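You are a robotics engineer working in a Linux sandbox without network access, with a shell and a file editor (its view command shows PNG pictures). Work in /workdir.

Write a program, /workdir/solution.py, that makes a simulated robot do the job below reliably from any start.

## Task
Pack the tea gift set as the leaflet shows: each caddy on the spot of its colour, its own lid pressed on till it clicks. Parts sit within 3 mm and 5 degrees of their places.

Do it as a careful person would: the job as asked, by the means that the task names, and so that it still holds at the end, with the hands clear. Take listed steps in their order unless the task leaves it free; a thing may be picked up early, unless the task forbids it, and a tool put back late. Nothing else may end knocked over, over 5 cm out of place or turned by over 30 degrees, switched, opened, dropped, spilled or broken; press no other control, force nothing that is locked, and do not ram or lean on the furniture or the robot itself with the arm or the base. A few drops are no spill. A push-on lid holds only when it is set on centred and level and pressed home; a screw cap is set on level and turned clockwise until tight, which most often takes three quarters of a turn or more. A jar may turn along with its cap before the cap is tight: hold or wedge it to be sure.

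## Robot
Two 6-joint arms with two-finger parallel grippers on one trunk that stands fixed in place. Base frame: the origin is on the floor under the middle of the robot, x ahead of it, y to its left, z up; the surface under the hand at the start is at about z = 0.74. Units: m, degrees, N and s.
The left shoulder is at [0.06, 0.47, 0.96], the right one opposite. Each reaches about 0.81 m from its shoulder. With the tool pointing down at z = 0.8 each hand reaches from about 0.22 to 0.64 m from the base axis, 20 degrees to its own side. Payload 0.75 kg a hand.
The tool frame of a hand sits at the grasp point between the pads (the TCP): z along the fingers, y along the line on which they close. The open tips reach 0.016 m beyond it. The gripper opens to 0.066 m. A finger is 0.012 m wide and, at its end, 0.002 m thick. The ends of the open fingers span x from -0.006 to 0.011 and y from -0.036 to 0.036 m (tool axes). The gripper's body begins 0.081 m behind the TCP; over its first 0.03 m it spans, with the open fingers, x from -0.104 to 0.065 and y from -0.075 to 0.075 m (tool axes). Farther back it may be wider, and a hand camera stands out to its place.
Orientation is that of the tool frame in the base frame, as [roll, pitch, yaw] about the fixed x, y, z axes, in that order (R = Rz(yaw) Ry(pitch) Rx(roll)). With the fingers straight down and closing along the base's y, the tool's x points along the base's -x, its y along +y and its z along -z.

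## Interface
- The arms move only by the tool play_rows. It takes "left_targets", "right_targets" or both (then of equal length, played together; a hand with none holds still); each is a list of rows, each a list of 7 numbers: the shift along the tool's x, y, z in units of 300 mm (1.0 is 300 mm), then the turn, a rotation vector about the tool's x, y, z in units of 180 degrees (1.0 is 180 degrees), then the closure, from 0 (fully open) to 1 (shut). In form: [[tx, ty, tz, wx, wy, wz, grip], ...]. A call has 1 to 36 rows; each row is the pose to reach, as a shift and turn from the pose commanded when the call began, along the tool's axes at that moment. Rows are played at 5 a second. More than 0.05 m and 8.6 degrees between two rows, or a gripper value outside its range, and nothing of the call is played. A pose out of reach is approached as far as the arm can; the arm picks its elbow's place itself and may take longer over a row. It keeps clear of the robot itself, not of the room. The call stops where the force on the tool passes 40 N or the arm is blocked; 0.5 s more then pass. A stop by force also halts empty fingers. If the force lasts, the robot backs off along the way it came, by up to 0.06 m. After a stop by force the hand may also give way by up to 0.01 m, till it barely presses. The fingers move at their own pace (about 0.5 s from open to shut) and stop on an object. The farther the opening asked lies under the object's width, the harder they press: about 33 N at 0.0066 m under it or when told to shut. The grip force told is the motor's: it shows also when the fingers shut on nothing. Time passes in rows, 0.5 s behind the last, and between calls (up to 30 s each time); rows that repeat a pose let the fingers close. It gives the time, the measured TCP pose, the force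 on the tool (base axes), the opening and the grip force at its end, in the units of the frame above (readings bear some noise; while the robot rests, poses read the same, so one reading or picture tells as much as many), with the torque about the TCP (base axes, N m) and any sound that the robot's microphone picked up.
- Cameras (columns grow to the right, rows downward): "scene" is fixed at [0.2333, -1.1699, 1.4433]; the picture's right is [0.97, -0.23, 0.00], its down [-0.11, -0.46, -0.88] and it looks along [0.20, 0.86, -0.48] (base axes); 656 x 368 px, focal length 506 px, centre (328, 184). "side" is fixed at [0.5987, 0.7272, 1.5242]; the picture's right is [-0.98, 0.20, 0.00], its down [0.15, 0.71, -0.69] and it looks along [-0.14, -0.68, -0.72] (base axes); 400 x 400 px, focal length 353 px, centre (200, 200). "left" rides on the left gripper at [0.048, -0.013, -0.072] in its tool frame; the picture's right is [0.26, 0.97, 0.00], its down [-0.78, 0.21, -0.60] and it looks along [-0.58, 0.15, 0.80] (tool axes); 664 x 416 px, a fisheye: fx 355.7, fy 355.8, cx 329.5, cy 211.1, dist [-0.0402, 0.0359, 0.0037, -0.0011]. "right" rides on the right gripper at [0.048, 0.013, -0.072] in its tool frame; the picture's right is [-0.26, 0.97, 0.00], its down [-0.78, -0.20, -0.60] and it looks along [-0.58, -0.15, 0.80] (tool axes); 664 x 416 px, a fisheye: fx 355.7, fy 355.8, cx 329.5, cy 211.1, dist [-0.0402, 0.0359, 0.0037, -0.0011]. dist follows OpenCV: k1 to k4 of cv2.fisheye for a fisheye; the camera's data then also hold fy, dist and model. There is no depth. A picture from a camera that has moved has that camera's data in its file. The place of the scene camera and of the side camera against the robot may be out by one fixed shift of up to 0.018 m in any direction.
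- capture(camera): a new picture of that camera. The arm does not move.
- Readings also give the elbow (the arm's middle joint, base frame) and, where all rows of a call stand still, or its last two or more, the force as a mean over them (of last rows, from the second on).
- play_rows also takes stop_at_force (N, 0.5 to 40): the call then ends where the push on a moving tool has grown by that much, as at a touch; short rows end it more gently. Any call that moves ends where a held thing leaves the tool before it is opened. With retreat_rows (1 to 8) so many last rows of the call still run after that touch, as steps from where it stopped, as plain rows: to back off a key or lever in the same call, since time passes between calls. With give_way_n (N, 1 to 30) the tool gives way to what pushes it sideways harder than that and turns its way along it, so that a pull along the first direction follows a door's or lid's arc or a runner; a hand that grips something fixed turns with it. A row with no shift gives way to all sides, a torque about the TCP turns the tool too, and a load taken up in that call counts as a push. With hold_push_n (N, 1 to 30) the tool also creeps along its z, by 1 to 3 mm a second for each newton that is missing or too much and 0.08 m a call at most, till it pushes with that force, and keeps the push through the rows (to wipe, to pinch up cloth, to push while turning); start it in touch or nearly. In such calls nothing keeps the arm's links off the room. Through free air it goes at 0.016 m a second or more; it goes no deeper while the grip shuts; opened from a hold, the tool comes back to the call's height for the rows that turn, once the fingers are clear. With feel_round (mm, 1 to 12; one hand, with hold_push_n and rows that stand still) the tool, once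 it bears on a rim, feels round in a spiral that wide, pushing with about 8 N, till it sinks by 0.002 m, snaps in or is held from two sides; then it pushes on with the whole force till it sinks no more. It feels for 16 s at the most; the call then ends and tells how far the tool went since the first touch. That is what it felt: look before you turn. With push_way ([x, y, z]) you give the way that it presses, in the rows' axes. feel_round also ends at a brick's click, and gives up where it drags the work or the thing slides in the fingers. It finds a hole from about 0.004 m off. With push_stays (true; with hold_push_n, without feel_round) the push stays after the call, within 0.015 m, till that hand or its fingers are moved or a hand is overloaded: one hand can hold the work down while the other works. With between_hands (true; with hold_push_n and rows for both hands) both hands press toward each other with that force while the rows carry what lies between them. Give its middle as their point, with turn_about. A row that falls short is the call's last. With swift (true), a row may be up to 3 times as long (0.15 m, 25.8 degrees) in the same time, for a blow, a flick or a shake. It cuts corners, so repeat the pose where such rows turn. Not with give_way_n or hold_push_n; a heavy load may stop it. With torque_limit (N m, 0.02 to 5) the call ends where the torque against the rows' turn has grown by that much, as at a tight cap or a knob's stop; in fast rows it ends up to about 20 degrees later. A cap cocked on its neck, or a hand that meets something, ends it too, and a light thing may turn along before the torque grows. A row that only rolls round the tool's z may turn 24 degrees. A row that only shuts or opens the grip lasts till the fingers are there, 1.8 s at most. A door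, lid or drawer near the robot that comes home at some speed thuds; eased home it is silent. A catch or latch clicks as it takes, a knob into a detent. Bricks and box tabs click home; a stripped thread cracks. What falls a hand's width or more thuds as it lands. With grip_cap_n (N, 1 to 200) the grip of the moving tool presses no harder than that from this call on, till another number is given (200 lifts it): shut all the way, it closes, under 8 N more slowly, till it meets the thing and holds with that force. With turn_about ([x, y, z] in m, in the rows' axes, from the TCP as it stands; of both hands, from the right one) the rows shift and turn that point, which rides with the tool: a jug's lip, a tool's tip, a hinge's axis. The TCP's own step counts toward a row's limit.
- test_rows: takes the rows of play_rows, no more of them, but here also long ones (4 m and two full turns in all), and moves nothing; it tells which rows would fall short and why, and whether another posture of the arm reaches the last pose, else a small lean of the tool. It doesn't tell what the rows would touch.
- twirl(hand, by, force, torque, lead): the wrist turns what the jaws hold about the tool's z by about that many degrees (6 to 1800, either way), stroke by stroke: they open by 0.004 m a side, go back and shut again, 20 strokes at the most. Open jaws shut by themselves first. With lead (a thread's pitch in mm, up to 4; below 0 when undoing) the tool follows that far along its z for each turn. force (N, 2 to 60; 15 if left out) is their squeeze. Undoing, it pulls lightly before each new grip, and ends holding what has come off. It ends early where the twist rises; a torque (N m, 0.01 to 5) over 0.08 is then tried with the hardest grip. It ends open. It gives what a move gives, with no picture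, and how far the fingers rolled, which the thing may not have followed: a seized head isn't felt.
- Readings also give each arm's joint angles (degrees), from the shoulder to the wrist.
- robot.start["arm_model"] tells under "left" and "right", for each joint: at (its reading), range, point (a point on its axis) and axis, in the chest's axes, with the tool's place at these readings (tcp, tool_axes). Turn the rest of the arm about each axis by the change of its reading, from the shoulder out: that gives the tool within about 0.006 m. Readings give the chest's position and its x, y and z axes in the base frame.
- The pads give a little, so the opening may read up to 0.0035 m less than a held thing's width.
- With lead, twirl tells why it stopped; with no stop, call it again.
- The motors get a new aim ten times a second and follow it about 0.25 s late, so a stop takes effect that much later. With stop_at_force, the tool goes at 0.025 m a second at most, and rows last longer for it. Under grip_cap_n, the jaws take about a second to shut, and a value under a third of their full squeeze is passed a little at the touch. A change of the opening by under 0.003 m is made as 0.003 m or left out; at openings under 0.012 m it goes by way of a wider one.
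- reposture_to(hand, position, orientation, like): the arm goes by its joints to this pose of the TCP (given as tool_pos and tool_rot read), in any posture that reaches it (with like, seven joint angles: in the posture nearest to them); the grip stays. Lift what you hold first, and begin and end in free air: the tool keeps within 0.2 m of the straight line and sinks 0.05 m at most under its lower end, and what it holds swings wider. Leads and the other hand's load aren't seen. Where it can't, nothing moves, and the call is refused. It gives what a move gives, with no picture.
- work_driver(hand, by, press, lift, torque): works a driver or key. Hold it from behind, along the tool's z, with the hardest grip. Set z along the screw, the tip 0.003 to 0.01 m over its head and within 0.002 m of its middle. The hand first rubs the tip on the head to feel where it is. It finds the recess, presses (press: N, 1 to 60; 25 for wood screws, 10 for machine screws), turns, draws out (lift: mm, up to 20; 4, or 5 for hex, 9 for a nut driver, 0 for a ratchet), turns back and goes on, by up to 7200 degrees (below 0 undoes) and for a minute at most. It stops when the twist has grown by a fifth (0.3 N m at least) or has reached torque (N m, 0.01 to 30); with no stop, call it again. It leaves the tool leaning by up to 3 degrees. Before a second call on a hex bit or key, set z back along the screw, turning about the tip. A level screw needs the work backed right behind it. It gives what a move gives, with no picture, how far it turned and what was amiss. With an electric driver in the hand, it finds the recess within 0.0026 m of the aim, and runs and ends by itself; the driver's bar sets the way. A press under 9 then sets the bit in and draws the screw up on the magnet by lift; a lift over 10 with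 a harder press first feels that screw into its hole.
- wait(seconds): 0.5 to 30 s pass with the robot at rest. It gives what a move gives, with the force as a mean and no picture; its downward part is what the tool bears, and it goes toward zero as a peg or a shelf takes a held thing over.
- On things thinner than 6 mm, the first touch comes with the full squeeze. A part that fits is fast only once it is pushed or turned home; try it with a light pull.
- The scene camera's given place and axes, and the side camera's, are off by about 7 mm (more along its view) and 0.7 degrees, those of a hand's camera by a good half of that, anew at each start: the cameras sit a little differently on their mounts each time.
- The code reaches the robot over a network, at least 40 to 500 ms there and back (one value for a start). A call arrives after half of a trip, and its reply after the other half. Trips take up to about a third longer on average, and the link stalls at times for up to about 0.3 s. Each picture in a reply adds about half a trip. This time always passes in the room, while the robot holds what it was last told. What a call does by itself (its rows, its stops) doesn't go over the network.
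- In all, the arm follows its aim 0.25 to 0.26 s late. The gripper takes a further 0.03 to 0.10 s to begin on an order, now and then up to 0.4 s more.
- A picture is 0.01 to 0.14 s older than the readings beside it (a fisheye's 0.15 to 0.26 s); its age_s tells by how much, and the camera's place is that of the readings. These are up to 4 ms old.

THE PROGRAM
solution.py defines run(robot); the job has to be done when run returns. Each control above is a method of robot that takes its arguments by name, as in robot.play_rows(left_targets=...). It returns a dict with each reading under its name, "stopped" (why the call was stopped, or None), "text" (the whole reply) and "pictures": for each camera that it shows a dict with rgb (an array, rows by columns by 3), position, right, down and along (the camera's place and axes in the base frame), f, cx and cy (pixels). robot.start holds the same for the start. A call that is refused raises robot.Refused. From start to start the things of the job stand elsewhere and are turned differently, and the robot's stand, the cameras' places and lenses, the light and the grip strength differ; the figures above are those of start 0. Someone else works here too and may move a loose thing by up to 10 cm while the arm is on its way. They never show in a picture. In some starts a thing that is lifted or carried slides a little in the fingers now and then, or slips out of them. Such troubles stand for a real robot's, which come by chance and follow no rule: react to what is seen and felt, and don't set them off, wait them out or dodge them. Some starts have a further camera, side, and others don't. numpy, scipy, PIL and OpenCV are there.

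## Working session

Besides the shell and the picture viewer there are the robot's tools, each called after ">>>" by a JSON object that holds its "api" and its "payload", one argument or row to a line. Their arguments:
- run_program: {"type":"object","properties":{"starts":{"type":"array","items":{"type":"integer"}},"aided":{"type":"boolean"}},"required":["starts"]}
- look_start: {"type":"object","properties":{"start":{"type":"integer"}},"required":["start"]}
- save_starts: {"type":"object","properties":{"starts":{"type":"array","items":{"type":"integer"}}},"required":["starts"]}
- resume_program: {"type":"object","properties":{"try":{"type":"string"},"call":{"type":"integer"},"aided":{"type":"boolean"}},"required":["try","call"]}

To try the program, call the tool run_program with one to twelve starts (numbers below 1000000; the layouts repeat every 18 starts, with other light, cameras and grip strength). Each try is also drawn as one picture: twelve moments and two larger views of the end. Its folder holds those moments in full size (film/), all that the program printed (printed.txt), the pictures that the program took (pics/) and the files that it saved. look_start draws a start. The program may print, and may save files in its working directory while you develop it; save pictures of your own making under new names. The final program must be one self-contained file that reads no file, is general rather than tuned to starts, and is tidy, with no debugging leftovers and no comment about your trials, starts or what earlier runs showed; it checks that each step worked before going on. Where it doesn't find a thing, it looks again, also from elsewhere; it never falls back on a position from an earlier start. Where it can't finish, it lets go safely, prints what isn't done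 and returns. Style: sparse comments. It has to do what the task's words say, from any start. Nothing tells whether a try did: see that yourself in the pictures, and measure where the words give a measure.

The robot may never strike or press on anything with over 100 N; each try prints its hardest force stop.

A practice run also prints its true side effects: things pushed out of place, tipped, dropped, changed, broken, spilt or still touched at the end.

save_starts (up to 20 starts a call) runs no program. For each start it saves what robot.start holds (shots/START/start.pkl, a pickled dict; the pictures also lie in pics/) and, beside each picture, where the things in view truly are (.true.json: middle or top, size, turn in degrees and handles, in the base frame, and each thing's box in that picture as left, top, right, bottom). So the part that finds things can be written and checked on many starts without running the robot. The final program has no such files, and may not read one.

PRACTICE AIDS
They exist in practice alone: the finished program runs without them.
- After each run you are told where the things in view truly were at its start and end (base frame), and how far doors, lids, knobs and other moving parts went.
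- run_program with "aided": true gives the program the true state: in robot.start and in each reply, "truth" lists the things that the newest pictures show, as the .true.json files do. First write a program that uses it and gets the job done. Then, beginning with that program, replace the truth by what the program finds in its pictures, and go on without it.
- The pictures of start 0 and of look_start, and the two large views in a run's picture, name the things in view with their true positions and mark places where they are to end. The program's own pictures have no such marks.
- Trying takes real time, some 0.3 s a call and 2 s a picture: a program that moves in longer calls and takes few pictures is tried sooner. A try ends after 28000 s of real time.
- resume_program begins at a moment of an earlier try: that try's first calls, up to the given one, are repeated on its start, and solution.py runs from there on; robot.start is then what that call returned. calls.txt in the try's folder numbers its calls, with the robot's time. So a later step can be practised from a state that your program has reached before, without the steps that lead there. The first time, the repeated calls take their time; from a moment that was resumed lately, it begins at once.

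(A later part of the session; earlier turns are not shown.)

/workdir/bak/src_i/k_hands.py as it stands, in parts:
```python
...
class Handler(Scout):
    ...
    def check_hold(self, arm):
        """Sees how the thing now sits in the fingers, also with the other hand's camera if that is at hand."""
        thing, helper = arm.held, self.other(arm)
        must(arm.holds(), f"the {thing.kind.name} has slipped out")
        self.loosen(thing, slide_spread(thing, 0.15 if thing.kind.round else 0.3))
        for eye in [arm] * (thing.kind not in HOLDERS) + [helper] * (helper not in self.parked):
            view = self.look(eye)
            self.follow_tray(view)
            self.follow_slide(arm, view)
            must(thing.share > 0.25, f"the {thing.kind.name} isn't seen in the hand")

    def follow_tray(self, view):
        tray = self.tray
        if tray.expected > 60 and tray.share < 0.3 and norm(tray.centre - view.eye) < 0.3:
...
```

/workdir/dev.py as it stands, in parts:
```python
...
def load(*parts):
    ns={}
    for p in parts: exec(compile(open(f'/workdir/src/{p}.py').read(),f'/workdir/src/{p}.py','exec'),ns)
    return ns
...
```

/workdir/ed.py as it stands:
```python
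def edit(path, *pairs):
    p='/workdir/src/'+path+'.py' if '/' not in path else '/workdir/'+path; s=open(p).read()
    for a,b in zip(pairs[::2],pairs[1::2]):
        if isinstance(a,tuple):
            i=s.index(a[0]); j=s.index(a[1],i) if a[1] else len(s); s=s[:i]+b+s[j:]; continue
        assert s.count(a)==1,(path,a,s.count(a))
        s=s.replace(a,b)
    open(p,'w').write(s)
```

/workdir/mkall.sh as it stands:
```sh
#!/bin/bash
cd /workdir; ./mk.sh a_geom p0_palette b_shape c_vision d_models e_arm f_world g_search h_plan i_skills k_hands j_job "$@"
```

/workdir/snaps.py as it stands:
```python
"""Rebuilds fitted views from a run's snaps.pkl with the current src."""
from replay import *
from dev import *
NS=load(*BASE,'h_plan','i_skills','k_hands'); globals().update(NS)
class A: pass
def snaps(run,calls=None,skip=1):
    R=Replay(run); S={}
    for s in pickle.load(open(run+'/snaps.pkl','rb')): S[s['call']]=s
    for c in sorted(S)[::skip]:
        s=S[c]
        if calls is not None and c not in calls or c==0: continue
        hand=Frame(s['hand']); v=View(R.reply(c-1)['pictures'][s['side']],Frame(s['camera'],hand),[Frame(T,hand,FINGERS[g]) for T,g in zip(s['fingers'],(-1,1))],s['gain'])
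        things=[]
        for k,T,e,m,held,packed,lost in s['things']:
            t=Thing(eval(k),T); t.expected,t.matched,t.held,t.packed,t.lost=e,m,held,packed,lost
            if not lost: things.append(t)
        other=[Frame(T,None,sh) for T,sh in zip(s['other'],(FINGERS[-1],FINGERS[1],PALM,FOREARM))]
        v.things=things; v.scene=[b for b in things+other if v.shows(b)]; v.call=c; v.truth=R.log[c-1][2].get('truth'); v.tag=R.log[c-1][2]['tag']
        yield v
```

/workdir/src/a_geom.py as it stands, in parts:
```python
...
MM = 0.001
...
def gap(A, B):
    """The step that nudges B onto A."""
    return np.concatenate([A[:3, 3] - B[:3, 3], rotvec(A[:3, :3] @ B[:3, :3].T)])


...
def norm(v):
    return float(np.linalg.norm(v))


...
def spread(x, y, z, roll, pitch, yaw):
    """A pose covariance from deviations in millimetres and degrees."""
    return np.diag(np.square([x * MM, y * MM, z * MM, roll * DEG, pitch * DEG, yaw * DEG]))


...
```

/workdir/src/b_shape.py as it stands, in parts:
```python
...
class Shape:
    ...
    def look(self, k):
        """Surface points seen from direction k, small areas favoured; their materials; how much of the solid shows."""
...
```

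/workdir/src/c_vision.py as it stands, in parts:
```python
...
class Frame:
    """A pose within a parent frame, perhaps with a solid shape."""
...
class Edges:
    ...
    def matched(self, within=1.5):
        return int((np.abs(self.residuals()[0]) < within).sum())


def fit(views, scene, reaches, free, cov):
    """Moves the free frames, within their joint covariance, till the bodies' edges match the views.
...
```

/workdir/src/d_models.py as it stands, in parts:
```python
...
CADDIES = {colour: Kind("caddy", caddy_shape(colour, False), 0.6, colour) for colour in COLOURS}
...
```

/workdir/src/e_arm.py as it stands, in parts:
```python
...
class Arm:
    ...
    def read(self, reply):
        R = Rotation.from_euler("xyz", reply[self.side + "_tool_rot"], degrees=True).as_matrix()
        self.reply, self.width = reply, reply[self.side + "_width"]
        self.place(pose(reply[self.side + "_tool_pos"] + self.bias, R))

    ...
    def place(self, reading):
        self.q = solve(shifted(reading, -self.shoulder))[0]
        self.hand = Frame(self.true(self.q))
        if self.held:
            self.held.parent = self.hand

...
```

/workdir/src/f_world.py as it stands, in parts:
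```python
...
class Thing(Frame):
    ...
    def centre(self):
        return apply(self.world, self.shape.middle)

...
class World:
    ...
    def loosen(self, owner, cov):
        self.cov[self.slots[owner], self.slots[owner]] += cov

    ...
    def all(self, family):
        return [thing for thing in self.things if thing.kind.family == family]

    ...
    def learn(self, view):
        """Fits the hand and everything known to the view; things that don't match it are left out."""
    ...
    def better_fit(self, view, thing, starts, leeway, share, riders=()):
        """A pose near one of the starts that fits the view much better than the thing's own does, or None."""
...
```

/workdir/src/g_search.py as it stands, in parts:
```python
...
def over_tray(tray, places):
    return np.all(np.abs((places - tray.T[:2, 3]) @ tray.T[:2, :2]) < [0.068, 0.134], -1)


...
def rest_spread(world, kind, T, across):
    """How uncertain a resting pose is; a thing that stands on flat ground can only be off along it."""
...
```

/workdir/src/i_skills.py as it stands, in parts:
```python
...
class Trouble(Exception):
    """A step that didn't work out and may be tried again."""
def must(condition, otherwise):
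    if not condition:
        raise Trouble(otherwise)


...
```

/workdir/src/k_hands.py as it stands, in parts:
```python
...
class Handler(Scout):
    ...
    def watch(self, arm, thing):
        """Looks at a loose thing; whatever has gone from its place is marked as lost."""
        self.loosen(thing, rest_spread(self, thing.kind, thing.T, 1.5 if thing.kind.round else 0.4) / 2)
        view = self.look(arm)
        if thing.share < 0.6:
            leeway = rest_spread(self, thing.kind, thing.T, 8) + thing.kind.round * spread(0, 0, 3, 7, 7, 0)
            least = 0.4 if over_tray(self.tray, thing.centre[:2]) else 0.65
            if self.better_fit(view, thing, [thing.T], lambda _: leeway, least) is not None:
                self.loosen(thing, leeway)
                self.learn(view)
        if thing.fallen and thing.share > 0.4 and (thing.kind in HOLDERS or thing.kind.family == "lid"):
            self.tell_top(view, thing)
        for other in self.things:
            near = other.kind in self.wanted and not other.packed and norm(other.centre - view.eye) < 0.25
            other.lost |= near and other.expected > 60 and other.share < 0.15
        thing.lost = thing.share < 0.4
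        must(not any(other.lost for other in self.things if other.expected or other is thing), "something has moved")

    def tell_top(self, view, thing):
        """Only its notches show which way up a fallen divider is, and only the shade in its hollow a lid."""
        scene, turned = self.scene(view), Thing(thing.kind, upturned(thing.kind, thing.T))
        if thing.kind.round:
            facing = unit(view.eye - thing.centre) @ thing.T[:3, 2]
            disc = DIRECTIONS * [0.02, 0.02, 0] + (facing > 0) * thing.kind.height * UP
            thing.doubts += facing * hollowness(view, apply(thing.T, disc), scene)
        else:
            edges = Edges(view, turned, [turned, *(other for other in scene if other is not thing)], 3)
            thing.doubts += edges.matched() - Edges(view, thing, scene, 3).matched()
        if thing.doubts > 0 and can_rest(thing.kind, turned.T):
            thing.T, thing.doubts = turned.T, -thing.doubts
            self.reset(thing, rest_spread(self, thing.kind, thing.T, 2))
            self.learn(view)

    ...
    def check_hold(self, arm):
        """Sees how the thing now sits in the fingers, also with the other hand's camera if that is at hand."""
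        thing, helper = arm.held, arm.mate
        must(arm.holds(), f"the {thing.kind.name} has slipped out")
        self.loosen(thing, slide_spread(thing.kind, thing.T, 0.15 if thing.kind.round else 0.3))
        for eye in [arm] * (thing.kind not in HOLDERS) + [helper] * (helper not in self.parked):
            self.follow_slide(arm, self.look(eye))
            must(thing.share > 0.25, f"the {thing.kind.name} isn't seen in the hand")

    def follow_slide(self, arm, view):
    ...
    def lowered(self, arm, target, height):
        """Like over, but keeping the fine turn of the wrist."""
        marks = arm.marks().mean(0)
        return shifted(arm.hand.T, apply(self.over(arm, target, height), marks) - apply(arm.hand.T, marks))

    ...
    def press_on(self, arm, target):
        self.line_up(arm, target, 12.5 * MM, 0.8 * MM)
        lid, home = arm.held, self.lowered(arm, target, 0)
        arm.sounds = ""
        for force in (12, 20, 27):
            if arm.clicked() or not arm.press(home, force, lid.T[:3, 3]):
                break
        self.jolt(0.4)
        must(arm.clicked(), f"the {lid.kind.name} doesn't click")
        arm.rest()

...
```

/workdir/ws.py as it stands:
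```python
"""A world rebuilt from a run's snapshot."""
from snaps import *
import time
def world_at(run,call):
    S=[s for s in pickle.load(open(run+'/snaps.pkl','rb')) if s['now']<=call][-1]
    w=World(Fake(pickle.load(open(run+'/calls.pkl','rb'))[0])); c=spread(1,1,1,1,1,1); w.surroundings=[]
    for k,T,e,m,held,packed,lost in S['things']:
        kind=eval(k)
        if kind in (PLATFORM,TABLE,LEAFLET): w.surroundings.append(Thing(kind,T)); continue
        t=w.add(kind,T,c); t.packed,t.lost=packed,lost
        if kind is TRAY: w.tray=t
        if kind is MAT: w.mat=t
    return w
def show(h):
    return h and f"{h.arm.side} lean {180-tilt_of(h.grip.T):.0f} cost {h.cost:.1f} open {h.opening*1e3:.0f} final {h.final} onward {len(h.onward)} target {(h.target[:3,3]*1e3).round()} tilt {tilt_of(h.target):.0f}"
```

```bash
cd /workdir && export OMP_NUM_THREADS=1 && cat > /tmp/e.py <<'E'
from ed import edit
edit('k_hands',
'''        view = self.look(arm)
        if thing.share < 0.6:
            leeway = rest_spread(self, thing.kind, thing.T, 8) + thing.kind.round * spread(0, 0, 3, 7, 7, 0)
            least = 0.4 if over_tray(self.tray, thing.centre[:2]) else 0.65
            if self.better_fit(view, thing, [thing.T], lambda _: leeway, least) is not None:
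                self.loosen(thing, leeway)
                self.learn(view)
        if thing.fallen''','''        view = self.look(arm)
        self.refit(view, thing, rest_spread(self, thing.kind, thing.T, 8) + thing.kind.round * spread(0, 0, 3, 7, 7, 0))
        if thing.fallen''',
'''    def tell_top(self, view, thing):''','''    def refit(self, view, thing, leeway):
        """Follows a standing thing that the view shows a little off its known place."""
        least = 0.4 if over_tray(self.tray, thing.centre[:2]) else 0.65
        if thing.share < 0.6 and self.better_fit(view, thing, [thing.T], lambda _: leeway, least) is not None:
            self.loosen(thing, leeway)
            self.learn(view)

    def tell_top(self, view, thing):''',
'''            self.follow_slide(arm, self.look(eye))
            must(thing.share > 0.25, f"the {thing.kind.name} isn't seen in the hand")
''','''            view = self.look(eye)
            self.follow_slide(arm, view)
            must(thing.share > 0.25, f"the {thing.kind.name} isn't seen in the hand")
            for caddy in self.all("caddy") * (thing.kind.family == "lid"):
                if caddy.packed and caddy.expected > 25 and caddy.kind.colour == thing.kind.colour:
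                    self.refit(view, caddy, rest_spread(self, caddy.kind, caddy.T, 2.5))
''')
E
python /tmp/e.py; cat > t81.py <<'E'
"""refit of the caddy at the last look before pressing"""
from ws import *
for run,call in [('032_start5014',355),('032_start5014',350),('032_start5005',386),('029_start2020',395),('032_start5011',408),('023_start208',307),('028_start2020',319),('027_start1079',409),('029_start3001',355),('032_start5004',296),('027_start1069',349),('030_start2033',515),('028_start2023',402),('028_start1069',359),('027_start1068',365)]:
    for v in snaps('runs/'+run,[call]):
        lid=[t for t in v.things if t.held][0]; c=[t for t in v.things if t.kind is CADDIES[lid.kind.colour]][0]
        others=[b for b in v.scene if b is not c]
        out=[]
        for reach in (25,14):
            trial=Frame(c.T,None,c.shape)
            e=fit([v],[trial,*others],{trial:reach},[trial],spread(2.5,2.5,.15,.1,.1,1))[0][0]
            out.append((e.matched(),e.expected,(gap(trial.T,c.T)[:2]*1e3).round(1).tolist(),e.matched()>max(1.2*c.matched+5,.4*e.expected)))
        print(run,call,c.matched,c.expected,out)
E
python t81.py
```

```text
032_start5014 355 6 46 [(28, 57, [-3.1, 2.2], True), (28, 57, [-3.1, 2.2], True)]
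032_start5014 350 7 45 [(31, 60, [-3.2, 2.3], True), (31, 60, [-3.2, 2.3], True)]
032_start5005 386 10 50 [(7, 33, [13.0, -0.7], False), (13, 53, [-0.4, -0.1], False)]
029_start2020 395 9 40 [(26, 53, [-2.8, 3.0], True), (27, 52, [-2.8, 3.0], True)]
032_start5011 408 12 55 [(13, 55, [-0.6, -0.1], False), (13, 46, [2.8, 2.6], False)]
023_start208 307 12 50 [(43, 51, [-1.2, 1.0], True), (43, 51, [-1.2, 1.0], True)]
028_start2020 319 11 43 [(15, 52, [-0.3, 1.0], False), (16, 53, [-0.3, 1.0], False)]
027_start1079 409 12 46 [(23, 53, [-1.2, 1.0], True), (23, 53, [-1.2, 1.0], True)]
029_start3001 355 11 40 [(19, 44, [-0.1, 0.8], True), (17, 44, [-0.1, 0.8], False)]
032_start5004 296 15 52 [(32, 50, [-0.5, 0.9], True), (33, 50, [-0.5, 0.9], True)]
027_start1069 349 15 49 [(15, 49, [0.0, 0.1], False), (15, 49, [0.0, 0.1], False)]
030_start2033 515 14 45 [(41, 47, [-1.3, 1.1], True), (41, 47, [-1.3, 1.1], True)]
028_start2023 402 16 52 [(14, 40, [3.7, 3.1], False), (14, 41, [3.7, 3.1], False)]
028_start1069 359 15 48 [(13, 48, [0.1, 0.1], False), (13, 48, [0.1, 0.1], False)]
027_start1068 365 16 44 [(19, 47, [-0.1, -0.0], False), (17, 46, [-0.1, 0.0], False)]
```

```bash
cd /workdir && export OMP_NUM_THREADS=1 && cp bak/src_l/k_hands.py src/k_hands.py && cat > /tmp/e.py <<'E'
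from ed import edit
edit('k_hands',
'''        lid, home = arm.held, self.lowered(arm, target, 0)
        arm.sounds = ""
''','''        lid, caddy, home = arm.held, target.parent, self.lowered(arm, target, 0)
        if caddy.share < 0.3:
            leeway = rest_spread(self, caddy.kind, caddy.T, 3)
            T = self.better_fit(self.look(arm), caddy, [caddy.T], lambda _: leeway, 0.4)
            if T is not None and norm(gap(T, caddy.T)[:3]) > 2.5 * MM:
                self.loosen(caddy, leeway)
                raise Trouble(f"the {caddy.kind.name} has been pushed aside")
        arm.sounds = ""
''')
E
python /tmp/e.py; ./mkall.sh exp/log.py; for r in 5004 5011; do awk -F'[][ ]' '/NOT SEATED|set down|AUDIT/' runs/032_start$r/dev.txt | cut -c1-260; done;  awk -F'[][ ]' '$2>=296 && $2<=332' runs/032_start5004/dev.txt | cut -c1-150
```

```text
2585 solution.py
[330 803s] NOT SEATED orange caddy [2.6 0.1 0. ] 38/59 
[341 850s] NOT SEATED blue caddy [2.3 0.1 0. ] 29/50 
[341 850s] AUDIT [('long di', 0.8, '103/165'), ('short d', 0.6, '31/51'), ('short d', 0.8, '25/47'), ('short d', 0.6, '31/42'), ('green c', 0.9, '12/21'), ('blue ca', 2.3, '29/50'), ('orange ', 2.4, '41/51'), ('black c', 0.6, '48/83')]
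[574 1320s] AUDIT [('long di', 0.7, '14/27'), ('short d', 0.7, '27/39'), ('short d', 0.8, '20/28'), ('short d', 1.4, '5/8'), ('green c', 0.9, '0/0'), ('blue ca', 0.7, '25/37'), ('orange ', 1.1, '26/29'), ('black c', 0.8, '18/27'), ('cup', 0.4, '88/111'), ('cup
[164 405s] TROUBLE the green caddy can't be set down in this grip
[164 405s] TROUBLE the green caddy can't be set down in this grip
[164 405s] TROUBLE the green caddy can't be set down in this grip
[179 450s] AUDIT [('long di', 0.5, '122/125'), ('short d', 1.4, '64/68'), ('short d', 1.0, '63/68'), ('short d', 0.4, '50/52')]
[567 1165s] AUDIT [('long di', 0.6, '41/53'), ('short d', 1.0, '29/38'), ('short d', 0.8, '23/28'), ('short d', 0.3, '12/14'), ('green c', 0.7, '29/30'), ('blue ca', 0.9, '37/43'), ('orange ', 1.5, '46/51'), ('black c', 0.9, '28/41'), ('cup', 0.1, '50/53'), ('
[296 716s]  hold 34/43 moved [ 0.  0. -0.  0. -0. -0.] w 47.0 
[297 721s] TEXT heard: snap
[297 721s]   press 12 [-0.6  0.9 -1.6  0.7  0.  -0.3] F [-3.35, 2.25, 16.0] q [-41.  61.  38.  -3.  52.   7.]
[298 722s]   rest [-0.4  0.5  0.5 -0.1 -0.2 -0.1]
[299 724s]   jaws 65 -> 65.1 0.0 [-1.1  0.9 -3.9  0.1  0.2 -0.1]
[302 728s]  released 32/60 off [-1.8  1.9  0.2 -0.   0.   0. ] 
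[303 732s]  vantage left blue caddy True [538.  53. 870.]
[304 732s] SITS blue caddy [1.9 0.1 0. ] 33/66 
[304 732s] PICK orange lid left lean 47 x -6 cost 1.3  open 64 tilt 0 final at [357. 188. 756.] q [ -64.   42.  100.   47.   66. -139.]
[306 739s]  watch 44/45 moved [-0.1 -0.2  0.   0.  -0.  -0. ] 
[308 742s]  watch 38/45 moved [ 0.   0.1  0.   0.   0.  -0. ] 
[310 746s]   settle 2 [ 0.3 -0.5] [ 0.  -0.1  0. ]
[311 748s]   jaws 40 -> 47.0 25.8 [-0.  -0.2  0.1 -0.1 -0.1  0.2]
[313 750s]  hold 36/39 moved [-0.5 -0.  -0.7  0.  -0.  -0.1] w 47.0 
[316 760s]  hold 30/43 moved [ 0.2 -0.  -0.1  0.   0.  -0. ] w 47.0 
[317 763s]   settle 1 [0.6 0.7] [ 0.1 -0.2 -0. ]
[318 763s]  hold 17/43 moved [ 0.1 -0.  -0.1 -0.   0.1  0. ] w 47.0 
[319 767s] TEXT heard: snap
[319 767s]   press 12 [-2.4  1.9 -0.7  1.  -0.4 -0.4] F [-1.93, 0.64, 16.21] q [-42.  62.  44. -26.  30.  37.]
[320 769s]   rest [ 0.4 -0.4  0.3 -0.3 -0.1  0.2]
[321 770s]   jaws 65 -> 65.1 0.1 [-0.4  0.1 -0.2  0.2  0.1 -0.1]
[324 774s]  released 34/53 off [-2.6  0.9  0.1 -0.  -0.   0. ] 
[326 788s]  vantage right orange caddy True [542. -79. 872.]
[329 803s]  vantage left orange caddy True [520.  -7. 870.]
[330 803s] NOT SEATED orange caddy [2.6 0.1 0. ] 38/59 
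[330 803s] TROUBLE the orange caddy doesn't sit in its place
[331 807s]  vantage left tray True [485.  11. 868.]
```

```bash
cd /workdir && export OMP_NUM_THREADS=1 && cat > t82.py <<'E'
"""when the tray shifts (true long divider position over time)"""
import pickle,glob,numpy as np
for run in sorted(glob.glob('runs/030_start2*')+glob.glob('runs/029_start2*')):
    s,L=pickle.load(open(run+'/calls.pkl','rb')); D=open(run+'/dev.txt').read().split('\n')
    P=[(int(l[1:].split()[0]),' '.join(l.split('PICK')[1].split()[:2])) for l in D if ' PICK ' in l]
    last=None; out=[]
    for i,(n,k,r) in enumerate(L):
        for t in r.get('truth') or []:
            if t['name']=='long divider' and abs(t['centre'][2]-.773)<.0015 and abs(abs(t['turn'] if 'turn' in t else 90)-90)<5:
                c=np.array(t['centre'][:2]); c=c-[.54,-.02]; c=np.round((c-.05*np.round(c/.05))*1e3,1)
                if last is None or np.abs(c-last).max()>=0.9:
                    out.append(f"{[p for j,p in P if j<=i][-1][:7]}/{r['tag'][-1][:7]} {c[0]:g},{c[1]:g}"); last=c
    print(run[5:],' | '.join(out)[:330])
E
python t82.py | head -30
```

```text
029_start2020 long di/press -1,-1 | long di/rest 0,-1 | short d/press 1,0 | short d/settle -4,-2 | short d/settle -5,-2
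029_start2024 long di/press -1,-1 | short d/press -1,0
029_start2025 long di/press -1,-1 | short d/press -1,0 | short d/press -1,-1 | short d/rest -1,0 | cover r/check_h -1,-1
029_start2026 long di/press 0,-1 | short d/press -1,-1 | short d/press -1,0 | orange /press -2,0
030_start2013 long di/press -1,-1 | short d/press -2,-2 | short d/press -2,-1 | short d/rest -3,0
030_start2027 long di/press -1,-1 | short d/press -1,0
030_start2028 long di/press 0,-1 | short d/press 0,0 | short d/rest -1,0 | short d/jaws 0,0 | short d/press -1,0 | short d/press -2,-1 | cover r/press -1,-1
030_start2029 long di/press -1,-1 | short d/press -2,-1 | short d/rest -2,0 | short d/press -2,-1 | blue ca/withdra -2,0
030_start2030 long di/press 0,0 | short d/place -1,0 | short d/press -1,1
030_start2031 long di/press 0,0 | long di/check_h 0,-1 | long di/jaws 0,0 | short d/jaws -1,0 | short d/press -2,0
030_start2032 long di/press -0,0 | long di/jaws 1,0 | short d/press -0,-1 | short d/press 4,-3 | short d/travel -9,13 | short d/press -9,14 | short d/press -8,14
030_start2033 long di/press -1,-1 | short d/press -1,0 | short d/press -2,0
030_start2034 long di/press 0,-1 | short d/press -1,-1 | short d/press -1,0
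030_start2035 long di/press -1,-1 | long di/jaws 0,-1 | short d/press -1,-1
030_start2036 long di/press -1,-1 | short d/press -1,0
```

```bash
cd /workdir && ls runs/032_start5007 runs/032_start5007/film | head -40
```

```text
runs/032_start5007:
calls.pkl
calls.txt
dev.txt
film
film.png
pics
printed.txt
snaps.pkl
solution.py

runs/032_start5007/film:
00_0s.png
01_38s.png
02_81s.png
03_158s.png
04_223s.png
05_323s.png
06_500s.png
07_687s.png
08_893s.png
09_1049s.png
10_1230s.png
11_1371s.png
```

```bash
cd /workdir && python - <<'E'
import cv2
im=cv2.imread('runs/030_start2032/film.png'); print(im.shape)
h=im.shape[0]; cv2.imwrite('v/r.png',im[int(h*0.52):])
E
```

```text
(1000, 1280, 3)
```

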